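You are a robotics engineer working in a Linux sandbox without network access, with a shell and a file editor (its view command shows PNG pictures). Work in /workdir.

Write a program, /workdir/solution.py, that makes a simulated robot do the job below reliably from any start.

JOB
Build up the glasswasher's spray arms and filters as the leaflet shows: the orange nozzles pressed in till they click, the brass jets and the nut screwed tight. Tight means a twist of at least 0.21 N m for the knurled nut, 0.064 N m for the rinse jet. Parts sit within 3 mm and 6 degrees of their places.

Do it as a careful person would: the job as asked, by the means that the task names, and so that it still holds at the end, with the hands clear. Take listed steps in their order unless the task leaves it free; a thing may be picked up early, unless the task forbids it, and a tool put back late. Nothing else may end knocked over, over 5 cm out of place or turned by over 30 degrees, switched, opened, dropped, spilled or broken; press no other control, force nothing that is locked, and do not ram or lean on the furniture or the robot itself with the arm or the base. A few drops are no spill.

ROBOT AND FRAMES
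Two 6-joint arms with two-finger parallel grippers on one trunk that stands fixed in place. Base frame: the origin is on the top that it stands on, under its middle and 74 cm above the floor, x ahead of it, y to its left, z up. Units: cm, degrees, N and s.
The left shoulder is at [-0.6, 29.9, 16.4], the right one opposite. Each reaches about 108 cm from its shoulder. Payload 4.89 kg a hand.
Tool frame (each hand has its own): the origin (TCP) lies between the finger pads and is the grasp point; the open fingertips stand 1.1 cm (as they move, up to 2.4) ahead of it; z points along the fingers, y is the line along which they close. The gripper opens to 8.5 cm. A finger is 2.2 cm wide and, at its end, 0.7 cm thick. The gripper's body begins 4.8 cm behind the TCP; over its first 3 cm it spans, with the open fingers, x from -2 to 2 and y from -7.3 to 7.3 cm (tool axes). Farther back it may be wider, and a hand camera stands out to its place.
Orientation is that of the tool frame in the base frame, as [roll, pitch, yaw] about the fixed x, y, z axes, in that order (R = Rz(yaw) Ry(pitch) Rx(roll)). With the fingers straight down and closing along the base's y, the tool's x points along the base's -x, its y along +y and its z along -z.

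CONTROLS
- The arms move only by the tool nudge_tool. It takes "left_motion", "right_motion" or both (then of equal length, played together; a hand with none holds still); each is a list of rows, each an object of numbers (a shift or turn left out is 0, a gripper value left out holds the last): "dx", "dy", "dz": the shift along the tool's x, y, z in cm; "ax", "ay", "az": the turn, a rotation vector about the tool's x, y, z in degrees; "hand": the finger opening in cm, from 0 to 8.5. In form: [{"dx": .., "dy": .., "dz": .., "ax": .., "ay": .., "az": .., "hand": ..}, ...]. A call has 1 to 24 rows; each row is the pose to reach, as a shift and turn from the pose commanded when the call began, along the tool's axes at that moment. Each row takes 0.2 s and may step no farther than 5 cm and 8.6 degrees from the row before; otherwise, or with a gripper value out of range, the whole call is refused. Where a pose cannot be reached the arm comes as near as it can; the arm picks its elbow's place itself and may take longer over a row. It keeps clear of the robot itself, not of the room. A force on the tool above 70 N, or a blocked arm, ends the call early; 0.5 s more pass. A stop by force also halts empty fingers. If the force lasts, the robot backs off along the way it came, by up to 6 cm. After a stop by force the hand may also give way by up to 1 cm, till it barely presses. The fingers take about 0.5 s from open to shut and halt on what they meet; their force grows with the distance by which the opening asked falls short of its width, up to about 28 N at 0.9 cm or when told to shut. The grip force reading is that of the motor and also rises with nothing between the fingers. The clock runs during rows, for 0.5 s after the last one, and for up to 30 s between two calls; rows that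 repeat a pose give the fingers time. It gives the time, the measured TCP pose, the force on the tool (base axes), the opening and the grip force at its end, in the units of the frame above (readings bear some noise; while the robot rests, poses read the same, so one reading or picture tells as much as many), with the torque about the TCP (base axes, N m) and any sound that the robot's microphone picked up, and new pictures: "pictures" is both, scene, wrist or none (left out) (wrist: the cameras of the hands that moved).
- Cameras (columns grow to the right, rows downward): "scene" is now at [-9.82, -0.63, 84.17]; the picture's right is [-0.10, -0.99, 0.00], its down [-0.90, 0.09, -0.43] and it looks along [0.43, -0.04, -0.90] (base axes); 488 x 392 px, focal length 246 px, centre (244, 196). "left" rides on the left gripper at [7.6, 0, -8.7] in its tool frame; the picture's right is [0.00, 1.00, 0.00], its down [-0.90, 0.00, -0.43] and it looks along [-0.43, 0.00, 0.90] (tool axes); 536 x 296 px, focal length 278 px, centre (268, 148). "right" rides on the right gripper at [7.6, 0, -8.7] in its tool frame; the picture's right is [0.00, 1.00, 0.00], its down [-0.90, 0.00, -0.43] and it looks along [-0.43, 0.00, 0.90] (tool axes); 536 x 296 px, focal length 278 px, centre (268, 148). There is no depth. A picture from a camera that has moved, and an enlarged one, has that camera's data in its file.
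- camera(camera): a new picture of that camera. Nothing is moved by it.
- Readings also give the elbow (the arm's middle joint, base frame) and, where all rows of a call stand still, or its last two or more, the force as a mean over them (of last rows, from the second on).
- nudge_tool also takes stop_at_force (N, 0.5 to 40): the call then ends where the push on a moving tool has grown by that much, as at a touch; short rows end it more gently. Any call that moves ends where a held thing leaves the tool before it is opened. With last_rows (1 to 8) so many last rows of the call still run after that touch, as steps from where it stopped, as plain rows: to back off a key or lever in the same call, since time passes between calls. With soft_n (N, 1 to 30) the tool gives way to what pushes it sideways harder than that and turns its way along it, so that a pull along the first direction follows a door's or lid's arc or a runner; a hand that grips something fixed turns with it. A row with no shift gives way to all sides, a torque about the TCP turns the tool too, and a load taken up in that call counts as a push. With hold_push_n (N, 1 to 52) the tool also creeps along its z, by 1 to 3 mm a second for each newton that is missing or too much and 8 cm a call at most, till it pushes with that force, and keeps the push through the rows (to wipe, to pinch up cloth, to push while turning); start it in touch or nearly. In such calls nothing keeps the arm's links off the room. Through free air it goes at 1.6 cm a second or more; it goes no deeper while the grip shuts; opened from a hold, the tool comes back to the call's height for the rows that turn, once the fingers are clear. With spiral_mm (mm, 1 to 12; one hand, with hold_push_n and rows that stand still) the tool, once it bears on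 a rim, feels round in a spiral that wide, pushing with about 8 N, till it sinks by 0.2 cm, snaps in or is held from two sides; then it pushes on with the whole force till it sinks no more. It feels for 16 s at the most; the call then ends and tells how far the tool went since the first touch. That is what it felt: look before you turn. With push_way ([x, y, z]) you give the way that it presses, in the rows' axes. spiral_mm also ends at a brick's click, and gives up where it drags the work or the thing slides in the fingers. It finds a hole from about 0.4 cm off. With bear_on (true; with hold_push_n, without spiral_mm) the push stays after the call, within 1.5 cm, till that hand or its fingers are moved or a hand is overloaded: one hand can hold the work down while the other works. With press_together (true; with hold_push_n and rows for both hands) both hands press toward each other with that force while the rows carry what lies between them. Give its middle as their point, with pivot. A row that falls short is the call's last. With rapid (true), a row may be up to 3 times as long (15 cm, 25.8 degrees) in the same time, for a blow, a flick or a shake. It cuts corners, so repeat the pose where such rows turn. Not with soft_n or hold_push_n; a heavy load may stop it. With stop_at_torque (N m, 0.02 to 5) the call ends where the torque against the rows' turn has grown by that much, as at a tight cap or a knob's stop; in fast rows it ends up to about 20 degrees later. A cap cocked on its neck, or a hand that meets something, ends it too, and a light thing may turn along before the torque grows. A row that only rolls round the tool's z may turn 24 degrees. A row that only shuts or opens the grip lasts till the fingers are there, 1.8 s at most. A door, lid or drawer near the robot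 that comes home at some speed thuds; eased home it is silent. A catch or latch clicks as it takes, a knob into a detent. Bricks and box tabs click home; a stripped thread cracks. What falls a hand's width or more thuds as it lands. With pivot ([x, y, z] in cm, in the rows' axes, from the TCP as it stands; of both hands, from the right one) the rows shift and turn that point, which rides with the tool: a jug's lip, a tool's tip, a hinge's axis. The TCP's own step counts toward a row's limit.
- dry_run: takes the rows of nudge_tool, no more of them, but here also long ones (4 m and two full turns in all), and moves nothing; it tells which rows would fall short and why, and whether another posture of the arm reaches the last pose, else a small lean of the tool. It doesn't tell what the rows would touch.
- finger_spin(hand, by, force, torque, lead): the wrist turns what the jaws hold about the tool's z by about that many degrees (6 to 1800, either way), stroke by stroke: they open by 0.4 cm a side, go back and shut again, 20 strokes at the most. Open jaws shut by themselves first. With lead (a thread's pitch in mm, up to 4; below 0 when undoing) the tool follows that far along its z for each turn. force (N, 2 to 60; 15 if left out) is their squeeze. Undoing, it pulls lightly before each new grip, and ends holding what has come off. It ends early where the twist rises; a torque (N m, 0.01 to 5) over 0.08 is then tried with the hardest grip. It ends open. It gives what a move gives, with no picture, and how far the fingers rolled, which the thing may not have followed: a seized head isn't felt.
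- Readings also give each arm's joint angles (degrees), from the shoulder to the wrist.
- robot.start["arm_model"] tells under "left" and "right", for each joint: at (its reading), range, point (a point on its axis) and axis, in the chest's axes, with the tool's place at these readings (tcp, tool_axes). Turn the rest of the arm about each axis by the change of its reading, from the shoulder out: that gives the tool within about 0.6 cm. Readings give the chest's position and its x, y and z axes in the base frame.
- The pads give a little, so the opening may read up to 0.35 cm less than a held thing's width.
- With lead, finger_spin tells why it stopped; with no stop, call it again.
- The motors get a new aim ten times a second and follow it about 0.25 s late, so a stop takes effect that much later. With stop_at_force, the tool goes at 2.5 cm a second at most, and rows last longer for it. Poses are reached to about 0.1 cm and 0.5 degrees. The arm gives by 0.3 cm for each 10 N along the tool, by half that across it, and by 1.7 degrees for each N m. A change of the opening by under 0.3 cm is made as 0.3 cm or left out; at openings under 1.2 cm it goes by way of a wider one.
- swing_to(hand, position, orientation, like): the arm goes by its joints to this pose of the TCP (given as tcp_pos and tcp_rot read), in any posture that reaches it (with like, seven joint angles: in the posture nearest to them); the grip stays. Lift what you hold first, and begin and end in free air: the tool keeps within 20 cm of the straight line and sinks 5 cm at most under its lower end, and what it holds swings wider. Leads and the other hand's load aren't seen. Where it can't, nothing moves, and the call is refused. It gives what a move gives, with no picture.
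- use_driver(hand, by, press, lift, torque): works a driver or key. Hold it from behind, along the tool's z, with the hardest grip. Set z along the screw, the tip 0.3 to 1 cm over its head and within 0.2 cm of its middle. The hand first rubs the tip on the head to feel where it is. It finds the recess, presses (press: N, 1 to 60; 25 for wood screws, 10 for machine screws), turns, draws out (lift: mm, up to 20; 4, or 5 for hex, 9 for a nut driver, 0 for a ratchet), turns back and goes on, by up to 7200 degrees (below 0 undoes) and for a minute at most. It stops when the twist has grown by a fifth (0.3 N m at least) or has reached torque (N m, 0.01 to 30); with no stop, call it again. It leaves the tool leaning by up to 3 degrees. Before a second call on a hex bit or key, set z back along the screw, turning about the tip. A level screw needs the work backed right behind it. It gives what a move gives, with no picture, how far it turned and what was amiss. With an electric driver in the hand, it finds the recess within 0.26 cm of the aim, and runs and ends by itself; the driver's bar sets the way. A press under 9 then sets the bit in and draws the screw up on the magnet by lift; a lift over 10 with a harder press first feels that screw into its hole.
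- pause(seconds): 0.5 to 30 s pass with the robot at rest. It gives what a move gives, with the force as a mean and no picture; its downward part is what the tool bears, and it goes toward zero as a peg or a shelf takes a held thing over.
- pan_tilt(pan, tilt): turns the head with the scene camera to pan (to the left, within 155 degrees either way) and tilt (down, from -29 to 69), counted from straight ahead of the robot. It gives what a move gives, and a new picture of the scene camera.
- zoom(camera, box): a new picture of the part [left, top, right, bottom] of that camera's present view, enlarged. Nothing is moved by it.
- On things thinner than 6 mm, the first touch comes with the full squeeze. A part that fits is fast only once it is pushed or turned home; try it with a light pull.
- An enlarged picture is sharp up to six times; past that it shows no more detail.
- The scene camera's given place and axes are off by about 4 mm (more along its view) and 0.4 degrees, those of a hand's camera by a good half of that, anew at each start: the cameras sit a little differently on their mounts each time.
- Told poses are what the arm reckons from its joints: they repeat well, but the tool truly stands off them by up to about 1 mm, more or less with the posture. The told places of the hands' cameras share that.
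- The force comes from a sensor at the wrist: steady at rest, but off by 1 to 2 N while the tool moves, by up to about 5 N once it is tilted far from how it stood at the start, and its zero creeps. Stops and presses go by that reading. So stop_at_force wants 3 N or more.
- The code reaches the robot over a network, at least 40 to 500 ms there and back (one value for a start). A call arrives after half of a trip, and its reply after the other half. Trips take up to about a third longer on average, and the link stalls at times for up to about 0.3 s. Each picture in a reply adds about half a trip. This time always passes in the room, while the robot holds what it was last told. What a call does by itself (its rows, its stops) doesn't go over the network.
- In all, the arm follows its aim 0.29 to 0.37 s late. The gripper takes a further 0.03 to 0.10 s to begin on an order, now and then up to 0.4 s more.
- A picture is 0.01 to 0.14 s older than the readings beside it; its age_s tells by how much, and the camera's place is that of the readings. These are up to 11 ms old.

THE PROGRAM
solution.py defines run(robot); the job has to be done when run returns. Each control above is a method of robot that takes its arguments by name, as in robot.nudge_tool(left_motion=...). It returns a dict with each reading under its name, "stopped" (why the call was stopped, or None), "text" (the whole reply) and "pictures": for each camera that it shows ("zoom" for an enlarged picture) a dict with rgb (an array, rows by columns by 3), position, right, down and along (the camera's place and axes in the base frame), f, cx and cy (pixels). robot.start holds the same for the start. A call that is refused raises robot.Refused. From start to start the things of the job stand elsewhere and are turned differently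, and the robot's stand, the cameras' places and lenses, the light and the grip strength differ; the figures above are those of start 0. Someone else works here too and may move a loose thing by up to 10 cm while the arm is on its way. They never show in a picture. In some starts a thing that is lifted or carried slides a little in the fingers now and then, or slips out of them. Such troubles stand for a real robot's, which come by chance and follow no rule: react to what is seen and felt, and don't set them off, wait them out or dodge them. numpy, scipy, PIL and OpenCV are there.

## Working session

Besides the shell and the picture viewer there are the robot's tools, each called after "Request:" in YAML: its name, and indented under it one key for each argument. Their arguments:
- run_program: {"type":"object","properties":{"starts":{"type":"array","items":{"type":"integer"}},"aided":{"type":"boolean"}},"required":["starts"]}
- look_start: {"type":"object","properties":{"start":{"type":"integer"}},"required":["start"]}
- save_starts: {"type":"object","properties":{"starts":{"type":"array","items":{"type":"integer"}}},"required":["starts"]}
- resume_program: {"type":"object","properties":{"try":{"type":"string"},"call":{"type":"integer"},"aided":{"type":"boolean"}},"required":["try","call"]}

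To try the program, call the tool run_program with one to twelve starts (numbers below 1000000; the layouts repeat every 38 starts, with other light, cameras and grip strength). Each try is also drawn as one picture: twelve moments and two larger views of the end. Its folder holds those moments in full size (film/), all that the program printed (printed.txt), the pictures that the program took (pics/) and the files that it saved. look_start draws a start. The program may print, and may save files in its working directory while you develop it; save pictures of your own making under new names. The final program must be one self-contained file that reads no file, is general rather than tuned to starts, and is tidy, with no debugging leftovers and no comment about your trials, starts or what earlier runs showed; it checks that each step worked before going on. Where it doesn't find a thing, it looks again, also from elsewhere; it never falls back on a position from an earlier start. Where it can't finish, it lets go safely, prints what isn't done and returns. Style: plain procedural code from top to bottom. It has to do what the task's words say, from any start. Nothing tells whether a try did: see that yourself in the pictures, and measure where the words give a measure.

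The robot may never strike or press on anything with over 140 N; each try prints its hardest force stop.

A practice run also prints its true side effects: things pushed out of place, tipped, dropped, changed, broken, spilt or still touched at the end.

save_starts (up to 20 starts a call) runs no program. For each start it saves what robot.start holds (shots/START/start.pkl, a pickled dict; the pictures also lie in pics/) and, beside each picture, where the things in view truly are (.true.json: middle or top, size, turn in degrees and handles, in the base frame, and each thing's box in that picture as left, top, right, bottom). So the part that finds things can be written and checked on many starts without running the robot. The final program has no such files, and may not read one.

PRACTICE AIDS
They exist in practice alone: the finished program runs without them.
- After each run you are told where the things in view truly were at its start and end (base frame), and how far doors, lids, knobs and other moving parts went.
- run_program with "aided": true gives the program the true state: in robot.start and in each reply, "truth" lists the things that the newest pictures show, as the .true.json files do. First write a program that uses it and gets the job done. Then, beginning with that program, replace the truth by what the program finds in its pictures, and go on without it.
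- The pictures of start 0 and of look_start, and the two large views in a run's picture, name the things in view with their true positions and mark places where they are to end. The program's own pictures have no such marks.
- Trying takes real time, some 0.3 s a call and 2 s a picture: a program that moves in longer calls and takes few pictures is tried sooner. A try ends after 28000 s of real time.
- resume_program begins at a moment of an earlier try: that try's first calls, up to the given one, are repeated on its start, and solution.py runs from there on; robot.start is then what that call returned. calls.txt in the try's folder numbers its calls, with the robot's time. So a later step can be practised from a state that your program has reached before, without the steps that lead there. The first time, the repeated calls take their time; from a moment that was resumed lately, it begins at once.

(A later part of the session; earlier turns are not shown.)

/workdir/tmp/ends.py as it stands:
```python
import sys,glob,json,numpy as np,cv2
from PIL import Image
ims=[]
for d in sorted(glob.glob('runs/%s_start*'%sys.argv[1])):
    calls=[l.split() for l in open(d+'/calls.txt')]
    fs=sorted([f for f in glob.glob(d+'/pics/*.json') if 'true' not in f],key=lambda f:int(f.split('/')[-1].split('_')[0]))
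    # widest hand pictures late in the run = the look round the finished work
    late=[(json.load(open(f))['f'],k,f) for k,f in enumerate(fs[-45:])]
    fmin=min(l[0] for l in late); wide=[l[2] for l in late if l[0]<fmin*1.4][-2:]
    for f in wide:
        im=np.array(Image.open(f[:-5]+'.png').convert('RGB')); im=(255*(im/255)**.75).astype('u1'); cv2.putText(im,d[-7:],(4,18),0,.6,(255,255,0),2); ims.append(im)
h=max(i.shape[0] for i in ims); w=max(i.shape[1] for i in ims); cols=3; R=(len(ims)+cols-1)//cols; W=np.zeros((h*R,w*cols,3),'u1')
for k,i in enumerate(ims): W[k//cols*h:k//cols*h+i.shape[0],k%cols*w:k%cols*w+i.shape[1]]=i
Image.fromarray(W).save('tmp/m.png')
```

```bash
cd /workdir; python tmp/ends.py 062; cat runs/062_start188/printed.txt | head -8; cat tmp/seq.py
```

```text
wash nozzle 3: the fingers did not get round the wash nozzle
wash nozzle 3: the fingers did not get round the wash nozzle
wash nozzle 3: the fingers did not get round the wash nozzle
wash nozzle 3: no free way for the right arm
wash nozzle 3: the fingers did not get round the wash nozzle
thrust washer: the thrust washer could not be brought to its place
knurled nut: the knurled nut is not where it was
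knurled nut: the knurled nut is not where it was
__name__='x'
import sys; A=sys.argv[1:]; sys.argv=sys.argv[:1]
exec(open('tmp/h.py').read())
run,t0,t1=A[0],float(A[1]),float(A[2])
T,fs=zooms(run); ims=[]
for t,f in zip(T,fs):
    if t0<=t<=t1:
        j=json.load(open(f))
        if j['position'][2]<70:
            im=np.array(Image.open(f[:-5]+'.png').convert('RGB')); im=(255*(im/255)**.75).astype('u1'); im=cv2.resize(im,None,fx=.5,fy=.5,interpolation=cv2.INTER_AREA); cv2.putText(im,'%.0f'%t,(4,14),0,.5,(255,255,0),1); ims.append(im)
print(len(ims)); sheet(ims[:48],6)
```

View /workdir/tmp/m.png

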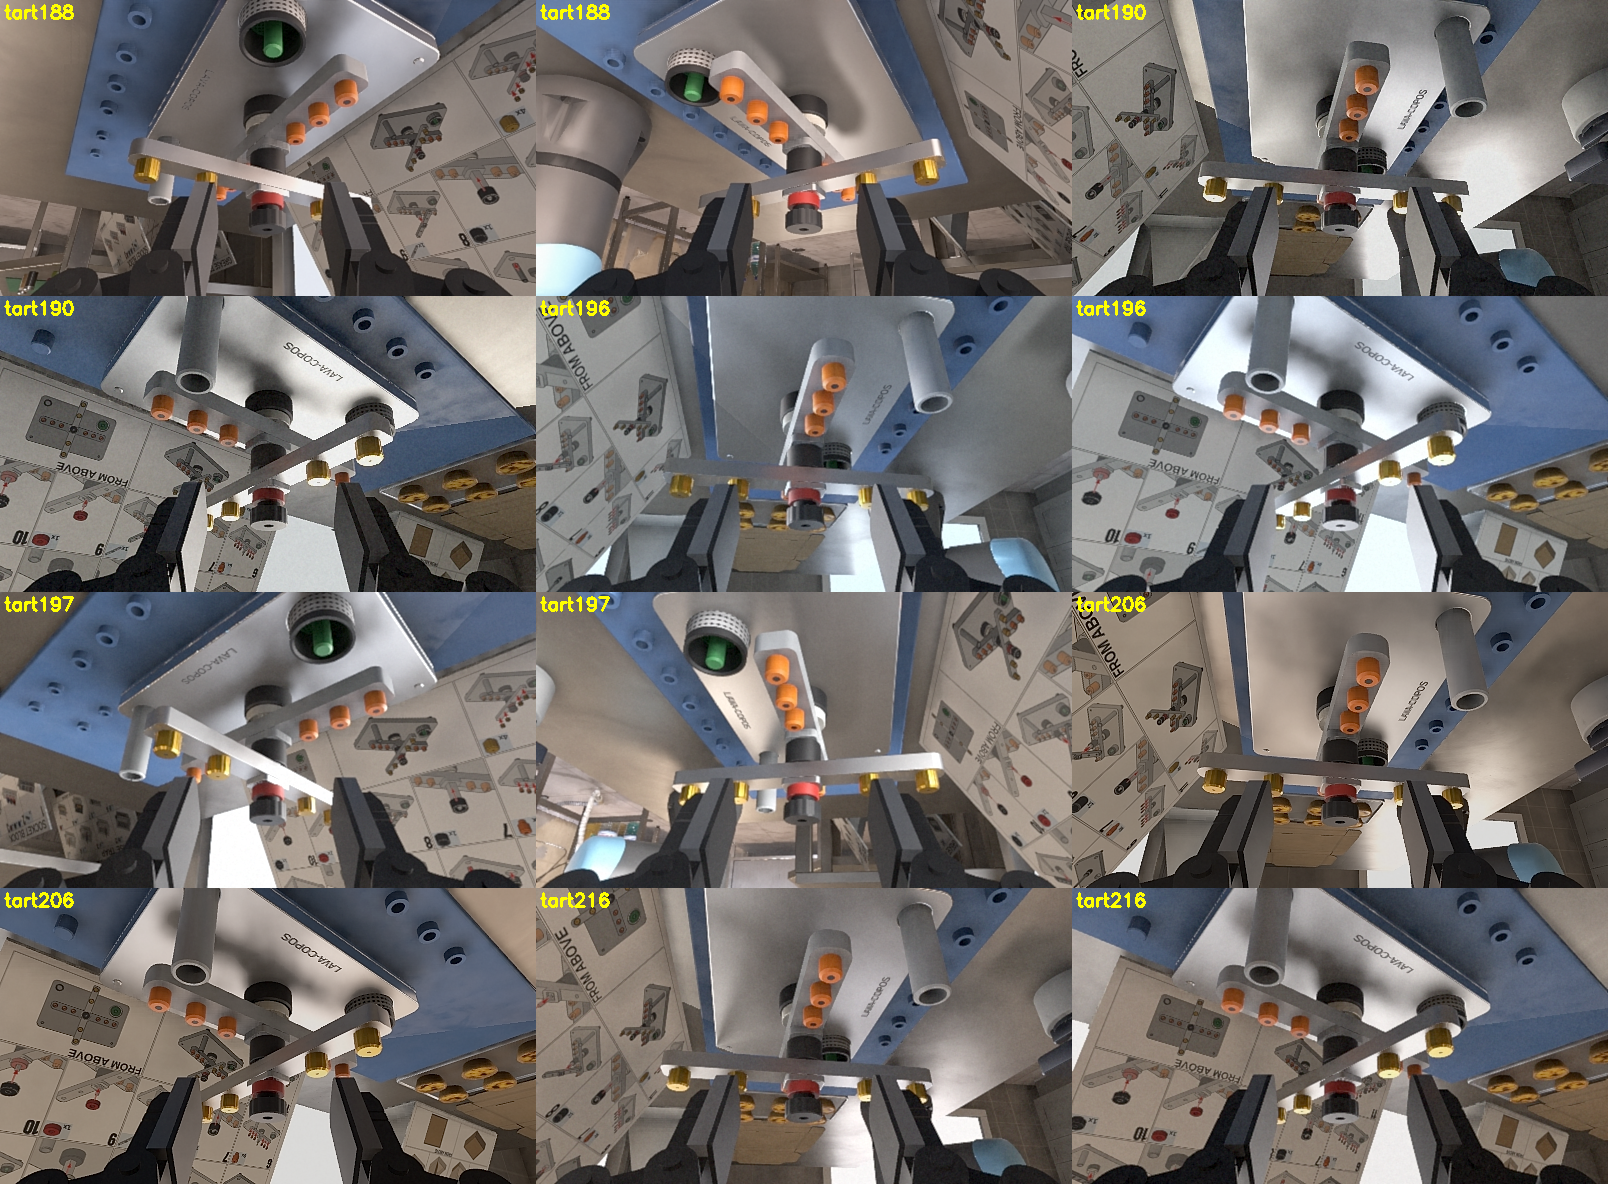

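```bash
cd /workdir && cmp solution.py tmp/final_v6.py && echo same && wc solution.py && python -m py_compile solution.py && echo ok && grep -n "open(\|pickle\|truth\|imwrite\|\.save(" solution.py | head
```

```text
same
  2240  14930 112110 solution.py
ok
```

Request:
run_program:
  starts: [231,239,246,251,258,263]

```text
start 231: the program ran to its end; ended at 2659 s after 993 calls; force stops 0; side effects: none; picture: runs/063_start231/film.png
truly, at the start (base frame, cm): sump plate middle [33.3, 1.0, 8.9], turned -90.0 degrees; filter cup middle [39.6, -36.8, 2.5], turned 121.0 degrees; fine sieve middle [39.5, -22.5, 3.3], turned -90.0 degrees; overflow pipe middle [39.5, -16.8, 5.7], turned -90.0 degrees; bearing ring middle [26.0, -31.6, 1.7], turned 53.0 degrees; wash arm middle [30.5, 21.5, 2.4], turned 0.0 degrees; spacer sleeve middle [49.4, -24.4, 1.1], turned -36.0 degrees; rinse arm middle [31.3, 31.8, 2.2], turned 155.0 degrees; thrust washer middle [37.0, -30.0, 1.7], turned 9.0 degrees; spray arm leaflet middle [56.4, 1.0, 13.3], turned -90.0 degrees; blue parts board middle [30.5, 1.0, 1.4], turned -90.0 degrees
truly, at the end (base frame, cm): sump plate middle [33.3, 1.1, 8.9], turned -90.0 degrees; filter cup middle [28.1, 10.6, 4.9], turned -92.0 degrees; fine sieve middle [28.1, 10.5, 5.5], turned -81.0 degrees; overflow pipe middle [26.6, -10.5, 7.5], turned -75.0 degrees; bearing ring middle [33.3, 1.0, 7.1], turned 98.0 degrees; wash arm middle [33.3, 1.0, 8.8], turned -90.0 degrees; spacer sleeve middle [33.3, 1.1, 11.1], turned 1.0 degrees; rinse arm middle [33.3, 1.1, 13.2], turned 180.0 degrees; thrust washer middle [33.3, 1.1, 14.6], turned 24.0 degrees; knurled nut middle [33.3, 1.1, 16.1], turned 132.0 degrees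; wash nozzle middle [33.3, 11.7, 9.4], turned 31.0 degrees; wash nozzle middle [33.2, -9.6, 9.4], turned 10.0 degrees; wash nozzle middle [33.3, 8.6, 9.4], turned -124.0 degrees; wash nozzle middle [33.3, -6.5, 9.5], turned 49.0 degrees; wash nozzle middle [33.3, -3.4, 9.5], turned 1.0 degrees; wash nozzle middle [33.3, 5.5, 9.5], turned 92.0 degrees
fine sieve: the fine sieve is not where it was
knurled nut: tight at 0.27 N m
rinse jet 1: tight at 0.09 N m
rinse jet 2: tight at 0.09 N m
rinse jet 3: tight at 0.11 N m
rinse jet 4: tight at 0.10 N m
knurled nut: tight at 0.27 N m
Clicks heard: 6
All parts are in their places.

start 239: the program ran to its end; ended at 2977 s after 1126 calls; force stops 0; side effects: none; picture: runs/063_start239/film.png
truly, at the start (base frame, cm): sump plate middle [33.3, 1.0, 8.9], turned -90.0 degrees; filter cup middle [33.4, -39.5, 1.9], turned 75.0 degrees; fine sieve middle [46.6, -32.9, 2.1], turned -19.0 degrees; overflow pipe middle [39.5, -19.5, 5.7], turned -33.0 degrees; wash arm middle [30.5, 21.5, 2.4], turned 0.0 degrees; spacer sleeve middle [40.1, -33.8, 2.3], turned -115.0 degrees; rinse arm middle [30.5, 29.0, 2.2], turned 0.0 degrees; thrust washer middle [39.7, -27.5, 1.7], turned -115.0 degrees; knurled nut middle [25.0, -28.4, 2.2], turned -156.0 degrees; spray arm leaflet middle [56.3, 4.1, 13.3], turned -89.0 degrees; blue parts board middle [30.5, 1.0, 1.4], turned -90.0 degrees
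truly, at the end (base frame, cm): sump plate middle [33.3, 1.0, 8.9], turned -90.0 degrees; filter cup middle [28.0, 10.6, 4.9], turned 104.0 degrees; fine sieve middle [28.0, 10.6, 5.5], turned 71.0 degrees; overflow pipe middle [26.6, -10.4, 7.5], turned -18.0 degrees; bearing ring middle [33.3, 1.0, 7.1], turned 152.0 degrees; wash arm middle [33.3, 1.0, 8.8], turned -90.0 degrees; spacer sleeve middle [33.3, 1.0, 11.1], turned -101.0 degrees; rinse arm middle [33.3, 1.0, 13.2], turned 0.0 degrees; thrust washer middle [33.2, 1.0, 14.6], turned -71.0 degrees; knurled nut middle [33.3, 1.0, 16.1], turned 167.0 degrees; wash nozzle middle [33.3, 11.7, 9.4], turned -170.0 degrees; wash nozzle middle [33.3, 5.5, 9.4], turned -101.0 degrees; wash nozzle middle [33.3, 8.6, 9.5], turned -93.0 degrees; wash nozzle middle [33.3, -6.6, 9.5], turned -117.0 degrees; wash nozzle middle [33.3, -9.7, 9.5], turned -138.0 degrees; wash nozzle middle [33.3, -3.5, 9.5], turned -24.0 degrees
wash nozzle 1: the fingers missed the wash nozzle
knurled nut: tight at 0.29 N m
rinse jet 1: tight at 0.11 N m
rinse jet 2: tight at 0.09 N m
rinse jet 3: row 1 steps farther than a row can; nothing moved
rinse jet 3: row 1 steps farther than a row can; nothing moved
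rinse jet 3: row 1 steps farther than a row can; nothing moved
rinse jet 3: row 1 steps farther than a row can; nothing moved
rinse jet 3: row 1 steps farther than a row can; nothing moved
rinse jet 3: row 1 steps farther than a row can; nothing moved
rinse jet 3: row 1 steps farther than a row can; nothing moved
rinse jet 3: row 1 steps farther than a row can; nothing moved
rinse jet 3: row 1 steps farther than a row can; nothing moved
rinse jet 3: tight at 0.10 N m
rinse jet 4: tight at 0.12 N m
knurled nut: tight at 0.25 N m
Clicks heard: 6
All parts are in their places.

start 246: the program ran to its end; ended at 2858 s after 1054 calls; force stops 0; side effects: none; picture: runs/063_start246/film.png
truly, at the start (base frame, cm): sump plate middle [33.3, 1.0, 8.9], turned -90.0 degrees; filter cup middle [16.9, -36.8, 2.6], turned 70.0 degrees; fine sieve middle [24.2, -37.2, 2.6], turned -44.0 degrees; overflow pipe middle [39.5, -16.8, 5.7], turned -90.0 degrees; bearing ring middle [33.2, -21.6, 1.7], turned 108.0 degrees; wash arm middle [30.5, 21.5, 2.4], turned 0.0 degrees; spacer sleeve middle [39.9, -39.7, 1.1], turned 82.0 degrees; rinse arm middle [40.9, 26.4, 2.2], turned -178.0 degrees; thrust washer middle [34.2, -38.3, 0.5], turned -116.0 degrees; knurled nut middle [15.3, -24.0, 1.2], turned -141.0 degrees; spray arm leaflet middle [56.4, 1.0, 13.3], turned -90.0 degrees; blue parts board middle [30.5, 1.0, 1.4], turned -90.0 degrees
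truly, at the end (base frame, cm): sump plate middle [33.2, 1.0, 8.9], turned -90.0 degrees; filter cup middle [28.0, 10.5, 4.9], turned 131.0 degrees; fine sieve middle [28.0, 10.4, 5.5], turned 89.0 degrees; overflow pipe middle [26.6, -10.5, 7.5], turned -76.0 degrees; bearing ring middle [33.3, 1.0, 7.1], turned 138.0 degrees; wash arm middle [33.2, 1.0, 8.8], turned -90.0 degrees; spacer sleeve middle [33.2, 1.1, 11.1], turned 97.0 degrees; rinse arm middle [33.2, 1.0, 13.2], turned 179.0 degrees; thrust washer middle [33.2, 1.1, 14.6], turned -88.0 degrees; knurled nut middle [33.2, 1.0, 16.1], turned -64.0 degrees; wash nozzle middle [33.2, -3.5, 9.5], turned -116.0 degrees; wash nozzle middle [33.2, 5.5, 9.5], turned 56.0 degrees; wash nozzle middle [33.2, 8.6, 9.5], turned 22.0 degrees; wash nozzle middle [33.2, -6.6, 9.6], turned -33.0 degrees; wash nozzle middle [33.2, 11.7, 9.5], turned -24.0 degrees; rinse jet middle [27.4, 1.1, 14.0], turned 103.0 degrees
wash nozzle 4: the wash nozzle slipped from the fingers
wash nozzle 5: the wash nozzle slipped from the fingers
wash nozzle 5: the wash nozzle is not where it was
knurled nut: tight at 0.25 N m
rinse jet 1: tight at 0.09 N m
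rinse jet 2: tight at 0.12 N m
rinse jet 3: tight at 0.11 N m
rinse jet 4: tight at 0.14 N m
knurled nut: tight at 0.27 N m
Clicks heard: 6
All parts are in their places.

start 251: the program ran to its end; ended at 3289 s after 1135 calls; force stops 0; side effects: none; picture: runs/063_start251/film.png
truly, at the start (base frame, cm): sump plate middle [33.3, 1.0, 8.9], turned -90.0 degrees; filter cup middle [39.5, -30.0, 3.1], turned -90.0 degrees; fine sieve middle [46.5, -34.4, 2.6], turned -100.0 degrees; overflow pipe middle [35.3, -17.4, 5.7], turned -13.0 degrees; wash arm middle [30.5, 21.5, 2.4], turned 0.0 degrees; spacer sleeve middle [30.4, -28.6, 2.3], turned 139.0 degrees; rinse arm middle [30.5, 29.0, 2.2], turned 0.0 degrees; thrust washer middle [53.8, -25.4, 0.5], turned -138.0 degrees; knurled nut middle [17.2, -14.6, 2.2], turned 144.0 degrees; spray arm leaflet middle [56.4, 1.0, 13.3], turned -90.0 degrees; blue parts board middle [30.5, 1.0, 1.4], turned -90.0 degrees
truly, at the end (base frame, cm): sump plate middle [33.2, 1.1, 8.9], turned -90.0 degrees; filter cup middle [28.1, 10.5, 4.9], turned -59.0 degrees; fine sieve middle [28.1, 10.6, 5.5], turned -13.0 degrees; overflow pipe middle [26.6, -10.4, 7.5], turned 1.0 degrees; bearing ring middle [33.2, 1.1, 7.1], turned 52.0 degrees; wash arm middle [33.2, 1.1, 8.8], turned -90.0 degrees; spacer sleeve middle [33.2, 1.1, 11.1], turned 155.0 degrees; rinse arm middle [33.2, 1.1, 13.2], turned 0.0 degrees; thrust washer middle [33.2, 1.1, 14.6], turned -32.0 degrees; knurled nut middle [33.2, 1.1, 16.1], turned 119.0 degrees; wash nozzle middle [33.2, -3.4, 9.5], turned -163.0 degrees; wash nozzle middle [33.2, 11.7, 9.4], turned -116.0 degrees; wash nozzle middle [33.2, -6.5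, 9.5], turned 44.0 degrees; wash nozzle middle [33.2, 5.5, 9.6], turned -49.0 degrees; wash nozzle middle [33.2, 8.6, 9.5], turned -36.0 degrees; rinse jet middle [27.4, 1.1, 14.0], turned 158.0 degrees
filter cup: the filter cup has moved
wash nozzle 2: the fingers missed the wash nozzle
wash nozzle 4: there is no room to grip the wash nozzle
wash nozzle 4: there is no room to grip the wash nozzle
wash nozzle 4: the fingers missed the wash nozzle
knurled nut: tight at 0.34 N m
rinse jet 1: tight at 0.10 N m
rinse jet 2: tight at 0.09 N m
rinse jet 3: tight at 0.10 N m
rinse jet 4: tight at 0.09 N m
knurled nut: tight at 0.25 N m
Clicks heard: 6
All parts are in their places.

start 258: the program ran to its end; ended at 3132 s after 1044 calls; force stops 0; side effects: none; picture: runs/063_start258/film.png
truly, at the start (base frame, cm): sump plate middle [33.3, 1.0, 8.9], turned -90.0 degrees; filter cup middle [40.5, -34.7, 3.1], turned -169.0 degrees; fine sieve middle [23.9, -36.9, 2.6], turned -53.0 degrees; overflow pipe middle [39.5, -16.8, 5.7], turned -90.0 degrees; bearing ring middle [39.4, -22.4, 1.7], turned -79.0 degrees; wash arm middle [30.5, 21.5, 2.4], turned 0.0 degrees; spacer sleeve middle [33.6, -38.1, 1.1], turned 167.0 degrees; rinse arm middle [30.5, 29.0, 2.2], turned 0.0 degrees; thrust washer middle [33.5, -27.6, 1.7], turned 107.0 degrees; spray arm leaflet middle [55.9, 11.0, 13.3], turned -91.0 degrees; blue parts board middle [30.5, 1.0, 1.4], turned -90.0 degrees
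truly, at the end (base frame, cm): sump plate middle [33.3, 1.1, 8.9], turned -90.0 degrees; filter cup middle [28.1, 10.5, 4.9], turned -139.0 degrees; fine sieve middle [28.1, 10.5, 5.5], turned 78.0 degrees; overflow pipe middle [26.6, -10.4, 7.5], turned -75.0 degrees; bearing ring middle [33.3, 1.1, 7.1], turned -49.0 degrees; wash arm middle [33.3, 1.1, 8.8], turned -90.0 degrees; spacer sleeve middle [33.2, 1.1, 11.1], turned -162.0 degrees; rinse arm middle [33.3, 1.1, 13.2], turned -1.0 degrees; thrust washer middle [33.2, 1.1, 14.6], turned 121.0 degrees; knurled nut middle [33.3, 1.1, 16.1], turned 17.0 degrees; wash nozzle middle [33.3, -6.5, 9.4], turned 149.0 degrees; wash nozzle middle [33.3, 5.6, 9.5], turned 21.0 degrees; wash nozzle middle [33.3, 8.7, 9.5], turned 18.0 degrees; wash nozzle middle [33.3, 11.8, 9.5], turned 120.0 degrees; wash nozzle middle [33.3, -3.4, 9.4], turned -27.0 degrees; rinse jet middle [39.1, 1.0, 14.0], turned 96.0 degrees
wash nozzle 2: the wash nozzle slipped from the fingers
wash nozzle 4: the fingers missed the wash nozzle
knurled nut: tight at 0.33 N m
rinse jet 1: tight at 0.09 N m
rinse jet 2: tight at 0.09 N m
rinse jet 3: tight at 0.10 N m
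rinse jet 4: tight at 0.16 N m
knurled nut: tight at 0.27 N m
Clicks heard: 6
All parts are in their places.

start 263: the program ran to its end; ended at 3453 s after 1096 calls; force stops 0; side effects: none; picture: runs/063_start263/film.png
truly, at the start (base frame, cm): sump plate middle [33.3, 1.0, 8.9], turned -90.0 degrees; filter cup middle [46.4, -32.9, 2.5], turned 2.0 degrees; fine sieve middle [41.6, -39.3, 2.1], turned -14.0 degrees; overflow pipe middle [42.8, -16.0, 5.7], turned 1.0 degrees; bearing ring middle [34.4, -44.1, 0.5], turned -69.0 degrees; wash arm middle [30.5, 21.5, 2.4], turned 0.0 degrees; spacer sleeve middle [47.7, -23.9, 1.6], turned -94.0 degrees; rinse arm middle [27.8, 27.0, 2.2], turned 2.0 degrees; knurled nut middle [15.3, -18.3, 1.2], turned -17.0 degrees; spray arm leaflet middle [56.4, 1.0, 13.3], turned -90.0 degrees; blue parts board middle [30.5, 1.0, 1.4], turned -90.0 degrees
truly, at the end (base frame, cm): sump plate middle [33.2, 1.1, 8.9], turned -90.0 degrees; filter cup middle [28.1, 10.6, 4.9], turned 61.0 degrees; fine sieve middle [28.1, 10.6, 5.5], turned 76.0 degrees; overflow pipe middle [26.6, -10.4, 7.5], turned -15.0 degrees; bearing ring middle [33.3, 1.1, 7.1], turned -53.0 degrees; wash arm middle [33.2, 1.0, 8.8], turned -90.0 degrees; spacer sleeve middle [33.2, 1.1, 11.1], turned -148.0 degrees; rinse arm middle [33.2, 1.1, 13.2], turned 0.0 degrees; thrust washer middle [33.3, 1.0, 14.6], turned -6.0 degrees; knurled nut middle [33.2, 1.1, 16.1], turned -141.0 degrees; wash nozzle middle [33.2, 5.5, 9.5], turned -102.0 degrees; wash nozzle middle [33.3, -9.7, 9.4], turned 122.0 degrees; wash nozzle middle [33.1, 11.7, 9.4], turned 25.0 degrees; wash nozzle middle [33.3, -6.6, 9.5],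 turned 36.0 degrees; wash nozzle middle [33.2, 8.6, 9.4], turned 35.0 degrees; wash nozzle middle [33.3, -3.5, 9.5], turned 152.0 degrees
spacer sleeve: the spacer sleeve is not where it was
knurled nut: tight at 0.29 N m
rinse jet 1: tight at 0.09 N m
rinse jet 2: tight at 0.11 N m
rinse jet 3: tight at 0.11 N m
rinse jet 4: tight at 0.11 N m
knurled nut: tight at 0.29 N m
Clicks heard: 6
All parts are in their places.
```

```bash
cd /workdir && python tmp/ends.py 063 && grep -n "steps farther" -B3 -A3 runs/063_start239/printed.txt | head -30; grep -n -i "refus\|farther" runs/063_start239/calls.txt | head -20
```

```text
2-knurled nut: tight at 0.29 N m
3-rinse jet 1: tight at 0.11 N m
4-rinse jet 2: tight at 0.09 N m
5:rinse jet 3: row 1 steps farther than a row can; nothing moved
6:rinse jet 3: row 1 steps farther than a row can; nothing moved
7:rinse jet 3: row 1 steps farther than a row can; nothing moved
8:rinse jet 3: row 1 steps farther than a row can; nothing moved
9:rinse jet 3: row 1 steps farther than a row can; nothing moved
10:rinse jet 3: row 1 steps farther than a row can; nothing moved
11:rinse jet 3: row 1 steps farther than a row can; nothing moved
12:rinse jet 3: row 1 steps farther than a row can; nothing moved
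13:rinse jet 3: row 1 steps farther than a row can; nothing moved
14-rinse jet 3: tight at 0.10 N m
15-rinse jet 4: tight at 0.12 N m
16-knurled nut: tight at 0.25 N m
```

View /workdir/tmp/m.png

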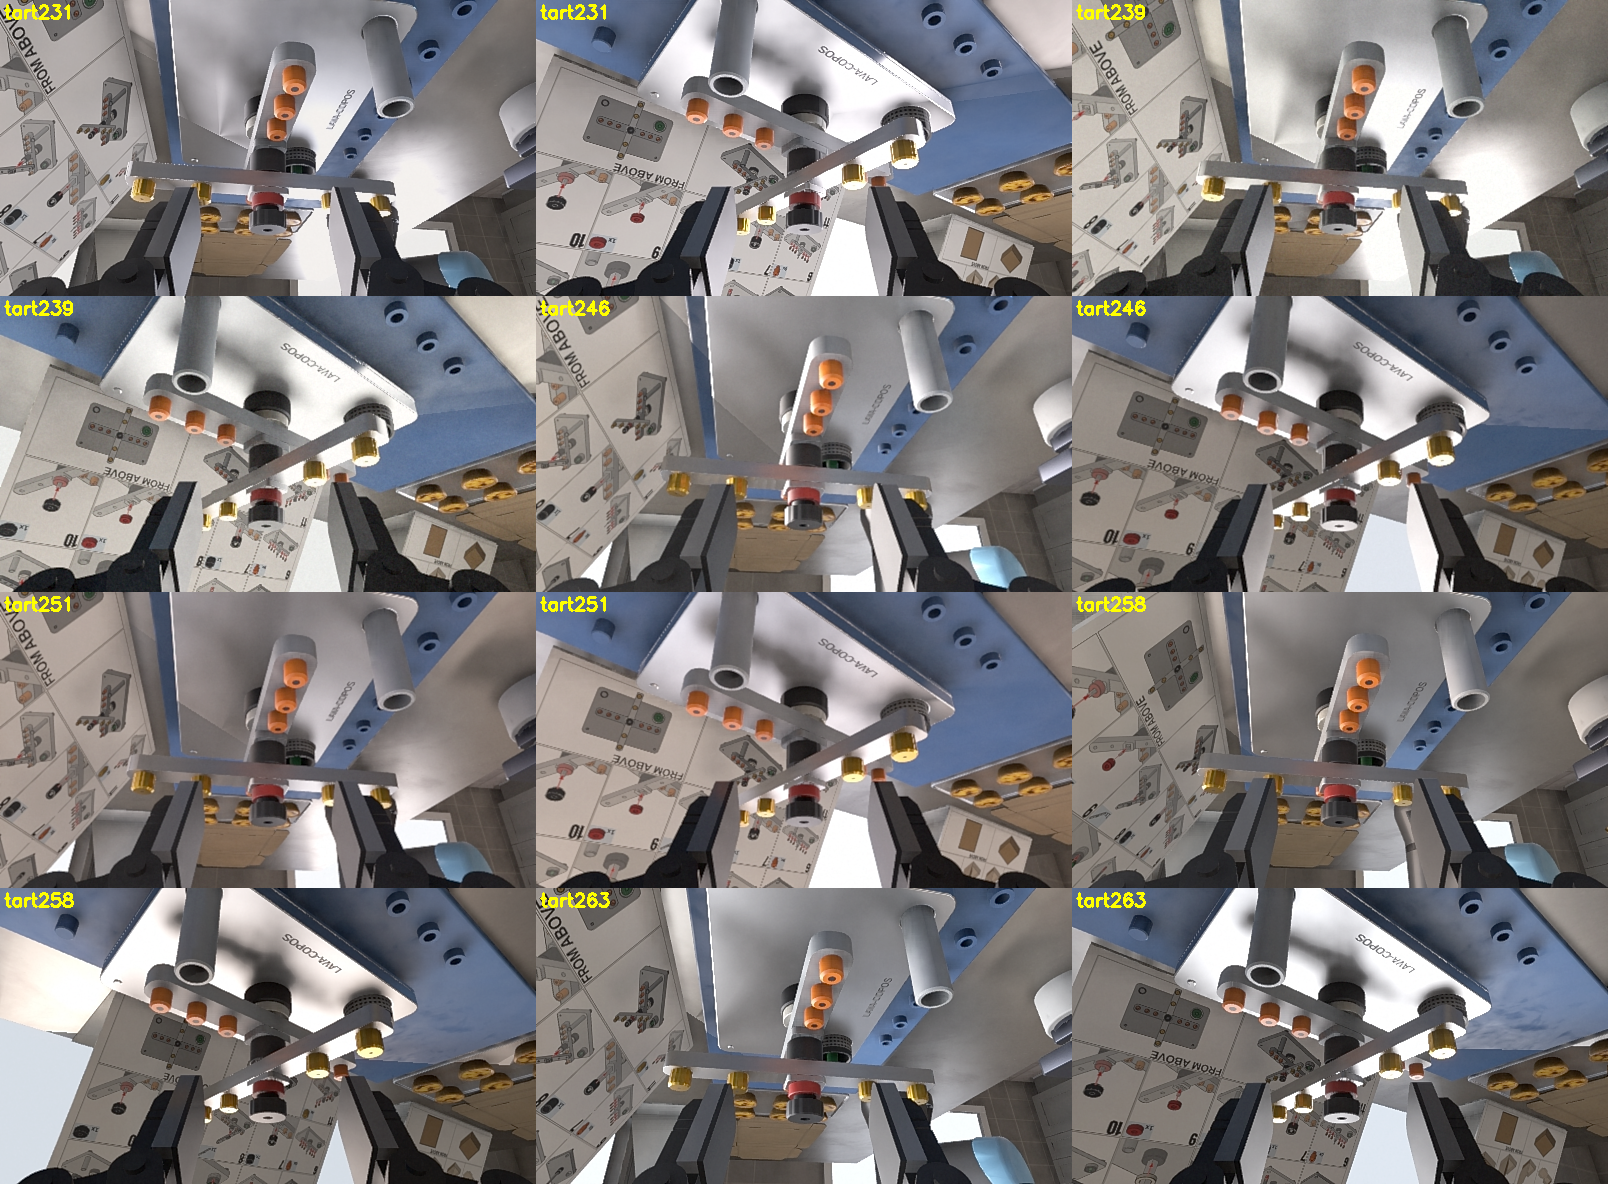

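```bash
cd /workdir && ls runs/063_start239 | head; wc -l runs/063_start239/calls.txt; awk 'NR>=900 && NR<=1080' runs/063_start239/calls.txt | cut -c1-170
```

```text
calls.txt
film
film.png
pics
printed.txt
solution.py
1117 runs/063_start239/calls.txt
900 2376.7 s nudge_tool
901 2376.8 s zoom
902 2380.1 s nudge_tool
903 2382.4 s nudge_tool
904 2382.4 s zoom
905 2383.9 s nudge_tool
906 2386.8 s nudge_tool
907 2388.1 s nudge_tool
908 2390.4 s nudge_tool
909 2396.2 s nudge_tool
910 2399.9 s nudge_tool
911 2400.0 s zoom
912 2401.2 s nudge_tool
913 2404.3 s nudge_tool
914 2407.8 s nudge_tool
915 2409.1 s nudge_tool
916 2412.0 s nudge_tool
917 2418.0 s nudge_tool
918 2419.5 s nudge_tool
919 2424.6 s nudge_tool
920 2425.5 s nudge_tool
921 2425.6 s zoom
922 2430.2 s nudge_tool
923 2430.2 s zoom
924 2433.6 s nudge_tool
925 2435.9 s nudge_tool
926 2435.9 s zoom
927 2437.4 s nudge_tool
928 2440.5 s nudge_tool
929 2441.8 s nudge_tool
930 2444.1 s nudge_tool
931 2450.4 s nudge_tool
932 2453.1 s nudge_tool
933 2453.2 s zoom
934 2453.4 s zoom
935 2454.5 s zoom
936 2456.2 s nudge_tool
937 2457.5 s nudge_tool
938 2459.0 s nudge_tool
939 2460.3 s nudge_tool
940 2461.6 s nudge_tool
941 2464.0 s nudge_tool
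942 2465.4 s nudge_tool
943 2466.7 s nudge_tool
944 2469.6 s nudge_tool
945 2469.7 s zoom
946 2471.7 s nudge_tool
947 2473.6 s nudge_tool
948 2473.6 s zoom
949 2475.1 s nudge_tool
950 2477.8 s nudge_tool
951 2538.6 s finger_spin
952 2539.7 s nudge_tool
953 2562.9 s finger_spin
954 2564.1 s nudge_tool
955 2565.3 s nudge_tool
956 2566.7 s nudge_tool
957 2567.9 s nudge_tool
958 2569.8 s nudge_tool
959 2579.4 s nudge_tool
960 2579.4 s zoom
961 2584.6 s nudge_tool
962 2585.7 s nudge_tool
963 2585.8 s zoom
964 2597.0 s nudge_tool
965 2599.1 s nudge_tool
966 2599.2 s zoom
967 2600.7 s nudge_tool
968 2603.8 s nudge_tool
969 2605.1 s nudge_tool
970 2607.4 s nudge_tool
971 2613.3 s nudge_tool
972 2618.2 s nudge_tool
973 2619.3 s nudge_tool
974 2622.4 s nudge_tool
975 2624.6 s nudge_tool
976 2625.9 s nudge_tool
977 2629.0 s nudge_tool
978 2639.4 s nudge_tool
979 2641.5 s nudge_tool
980 2646.7 s nudge_tool
981 2647.6 s nudge_tool
982 2647.6 s zoom
983 2651.6 s nudge_tool
984 2651.7 s zoom
985 2655.6 s nudge_tool
986 2659.1 s nudge_tool
987 2659.2 s zoom
988 2660.7 s nudge_tool
989 2663.6 s nudge_tool
990 2664.8 s nudge_tool
991 2667.2 s nudge_tool
992 2672.8 s nudge_tool
993 2676.1 s nudge_tool
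994 2676.2 s zoom
995 2677.4 s nudge_tool
996 2680.3 s nudge_tool
997 2683.1 s nudge_tool
998 2684.4 s nudge_tool
999 2687.3 s nudge_tool
1000 2691.6 s nudge_tool
1001 2691.6 s zoom
1002 2695.6 s nudge_tool
1003 2695.7 s zoom
1004 2698.8 s nudge_tool
1005 2702.5 s nudge_tool
1006 2702.6 s zoom
1007 2704.1 s nudge_tool
1008 2707.2 s nudge_tool
1009 2708.5 s nudge_tool
1010 2710.8 s nudge_tool
1011 2716.7 s nudge_tool
1012 2717.5 s nudge_tool
1013 2717.6 s zoom
1014 2717.8 s zoom
1015 2719.1 s zoom
1016 2720.5 s nudge_tool
1017 2721.8 s nudge_tool
1018 2723.3 s nudge_tool
1019 2724.6 s nudge_tool
1020 2726.9 s nudge_tool
1021 2729.8 s nudge_tool
1022 2730.9 s nudge_tool
1023 2733.4 s nudge_tool
1024 2736.3 s nudge_tool
1025 2738.0 s nudge_tool
1026 2739.3 s nudge_tool
1027 2742.2 s nudge_tool
1028 2742.3 s zoom
1029 2744.4 s nudge_tool
1030 2745.9 s nudge_tool
1031 2745.9 s zoom
1032 2747.5 s nudge_tool
1033 2750.2 s nudge_tool
1034 2818.4 s finger_spin
1035 2819.5 s nudge_tool
1036 2820.8 s nudge_tool
1037 2822.1 s nudge_tool
1038 2823.4 s nudge_tool
1039 2825.5 s nudge_tool
1040 2830.6 s nudge_tool
1041 2835.7 s nudge_tool
1042 2835.8 s zoom
1043 2840.2 s nudge_tool
1044 2840.2 s zoom
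1045 2849.2 s nudge_tool
1046 2851.7 s nudge_tool
1047 2853.0 s nudge_tool
1048 2856.1 s nudge_tool
1049 2857.4 s nudge_tool
1050 2858.7 s nudge_tool
1051 2860.6 s nudge_tool
1052 2866.1 s nudge_tool
1053 2867.2 s nudge_tool
1054 2867.2 s zoom
1055 2871.6 s nudge_tool
1056 2871.7 s zoom
1057 2879.8 s nudge_tool
1058 2882.4 s nudge_tool
1059 2883.7 s nudge_tool
1060 2886.8 s nudge_tool
1061 2888.1 s nudge_tool
1062 2889.4 s nudge_tool
1063 2891.3 s nudge_tool
1064 2896.8 s nudge_tool
1065 2897.8 s nudge_tool
1066 2897.9 s zoom
1067 2902.3 s nudge_tool
1068 2902.4 s zoom
1069 2911.0 s nudge_tool
1070 2913.5 s nudge_tool
1071 2914.8 s nudge_tool
1072 2917.9 s nudge_tool
1073 2919.2 s nudge_tool
1074 2920.5 s nudge_tool
1075 2922.4 s nudge_tool
1076 2924.2 s nudge_tool
1077 2926.7 s nudge_tool
1078 2926.8 s zoom
1079 2928.3 s nudge_tool
1080 2930.9 s nudge_tool
```

```bash
cd /workdir && grep -n "nudge_tool\|^def " solution.py | sed -n 1,200p
```

```text
37:def shift(x=0.0, y=0.0, z=0.0):
43:def turn(axis, degrees):
51:def from_twist(twist):
58:def to_twist(pose):
62:def inverse(pose):
69:def carry(pose, points):
73:def length(vectors):
77:def angle(a, b):
81:def heading(vector):
85:def downward(yaw=0.0, tilt=0.0):
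92:def box(low, high, pose=np.eye(4)):
98:def tube(outer, inner, low, high, x=0.0, y=0.0, pose=np.eye(4)):
104:def placed(solids, pose):
108:def packed(solids):
113:def distances(points, pack):
123:def sweep(profile, x=0.0, y=0.0, core=(0.0, 0.0), pose=np.eye(4)):
131:def hole_profile(radius, top):
135:def round_shape(profile, tubes):
142:def ring_shape(outer, inner, height, c=0.05, d=0.1):
148:def plug_shape(head, c, peg, depth, d, dot):
156:def arm_shape(half_width, thick, hub, hub_half, corner, holes, bore):
229:def furniture():
233:def search_area():
238:def from_base(hand, point):
242:def arm_frames(hand, q):
253:def joints_for(hand, tool):
274:def joints_now(hand):
278:def tool_now(hand):
284:def fingertip(opening):
289:def finger_solids(opening):
296:def hand_balls(opening):
311:def arm_balls(hand, q):
320:def shoulder_balls(hand, q):
329:def upper_arm(hand, q, margin=0.0):
337:def moved_balls(pose, balls):
341:def least_gap(balls, pack):
345:def part_balls(kind):
353:def obstacles(hand, without=(), idle=None, margin=3.0):
366:def clearance(hand, tool, balls, pack, q=None):
382:def note(reply):
388:def opening_now(hand):
392:def grips_something(hand):
396:def resync(hand):
401:def send(robot, hand, poses, opening=None, **options):
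407:    reply = note(robot.nudge_tool(**{hand + "_motion": rows}, **options))
419:def line(start, end, step=4.0):
425:def follow(robot, hand, poses):
439:def slide(robot, hand, goal, step=4.0):
443:def feel_toward(robot, hand, goal, force, step):
450:def line_up(robot, hand, goal, tip):
464:def joint_path(hand, start, end, fineness=1):
476:def carried_balls(hand, opening):
484:def room_test(hand, goal):
497:def route(hand, goal):
520:def low_ways(hand, goal):
539:def swing_poses(hand, goal):
546:def swing(robot, hand, goal):
553:def park(robot, hand):
558:def travel(robot, hand, goal):
566:def set_fingers(robot, hand, opening):
572:def as_view(picture, camera):
579:def eye_pose(view):
583:def project(view, points):
588:def at_height(view, pixels, height):
596:def enlarge(robot, camera, box_):
601:def close_up(robot, hand, point, radius):
613:def glance(robot, pan, tilt):
621:def overview(robot, pan=0.0):
648:def looking_at(point, yaw, tilt, distance):
653:def unrest(name):
658:def viewpoints(hand, point, name=None, distance=19.0):
678:def look_round(robot, point, radius, distance, name=None, favoured=None):
689:def outline(core, radius):
708:def sweep_edges(profile, core, pose, eye):
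735:def seen_edges(view, kind, pose, blockers=(), anywhere=False):
754:def smoothed(view, blur):
761:def ramp(values, low, high):
770:def tint(kind, rgb):
782:def edge_table(view, kind, pixels, normals, flags, step, half=20):
800:def edge_slopes(view, pose, points, normals):
809:def nearest_peaks(table, contrast, within):
820:def edge_data(view, kind, pose, step, blockers):
828:def pixel_scale(view, pose):
832:def fit(views, kind, pose, spread, reach, blockers=(), stray=0.0):
867:def best_fit(views, kind, pose, spread, reach, blockers=()):
878:def calibrate(views, things):
915:def middle_of(kind):
920:def size_of(kind):
925:def solids_of(names):
929:def place_of(thing):
933:def lean_of(pose):
937:def floor_at(points):
948:def resting(kind, yaw, lean):
959:def settled(kind, pose):
974:def on_the_level(pose, sideways, yaw):
979:def ways_to_rest(kind, toppled):
993:def ways_to_lean(kind):
1002:def rescaled(view, factor):
1007:def direction_maps(view, kind, border):
1026:def likely_pixels(view, kind, scale):
1041:def in_sight(view, points):
1059:def changes(view, earlier):
1070:def brightness(view, points):
1078:def credit(view, kind, points):
1088:def steadiness(kind, pose):
1094:def elbow_room(kind, pose, others):
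1100:def candidates(view, kind, ways, count, near=None):
1150:def freedom(kind, sideways, upward, lean):
1157:def find_board(view):
1174:def find_leaflet(view):
1184:def find_plate(view):
1195:def sightings(view, kind, guesses):
1201:def in_line(view, place, others):
1207:def assign(view, wanted, near=None):
1231:def lowered(view, name, pose):
1241:def hunches(view, name):
1257:def neighbours(name, point, within=10):
1264:def measure(views, name):
1319:def seat_of(name):
1323:def room_to_roll(pose):
1329:def grips(kind, tilt):
1343:def lowest_corner(pose, edges, tilt, half_width):
1349:def ways_to_hold(name, lean):
1385:def ways_to_shift(name):
1407:def ways_by_the_hub(name):
1416:def ways_to_roll(name):
1426:def way_out(name):
1434:def drawn_back(ways):
1440:def awkwardness(hand, tool, width, spare, offsets, pack):
1459:def free_spots(name):
1484:def best_release(hand, name, way, spots, packs):
1510:def best_move(name, ways, spots, packs):
1530:def plan_stroke(name):
1551:def plan_move(name, to_place):
1573:def reseat():
1579:def over_its_place(name, pose, within):
1583:def views_of_plate(robot, hand):
1598:def calibrate_hand(views):
1607:def first_survey(robot):
1631:def survey_again(robot):
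1653:def search(robot, name):
1678:def confirmed(robot, name):
1687:def locate(robot, name, hand=None):
1706:def look_again(robot, hand, name):
1721:def check_hold(robot, hand):
1735:def refit(views, name, point, spread, reach):
1748:def check_seat(robot, hand, name):
1764:def seen_in_place(robot, hand, name):
1776:def close_on(robot, hand, tool, kind):
1788:def lift_clear(robot, hand):
1799:def pick_up(robot, name, move):
1811:def let_go(robot, hand):
1818:def set_down(robot, hand, goal):
1832:def make_room(robot, name):
1849:def beside(hand, name, tool):
1859:def touch_down(robot, hand, name, tool, force):
1869:def drop_in(robot, hand, name, tool):
1884:def work_in(robot, hand, name, tool):
1898:def start_thread(robot, hand, name, tool):
1913:def insert(robot, hand, goal):
1945:def press_till_snap(robot, hand):
1958:def come_over(robot, name, tips, width, sweep_=0):
1976:def press_home(robot, name):
1990:def twist_held(robot, hand, twist):
2003:def twist_about(hand, point):
2009:def screw_by_strokes(robot, name):
2035:def screw_home(robot, name):
2063:def straighten(robot, name):
2075:def height_in_place(name):
2084:def bring(robot, name):
2100:def fit_part(robot, name):
2114:def free_hands(robot):
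2138:def recover(robot, name):
2153:def persist(robot, name, step, *arguments):
2171:def arms_askew(robot):
2183:def review(robot):
2202:def begin(robot):
2209:def raise_hands(robot):
2214:def finish(robot):
2226:def run(robot):
```

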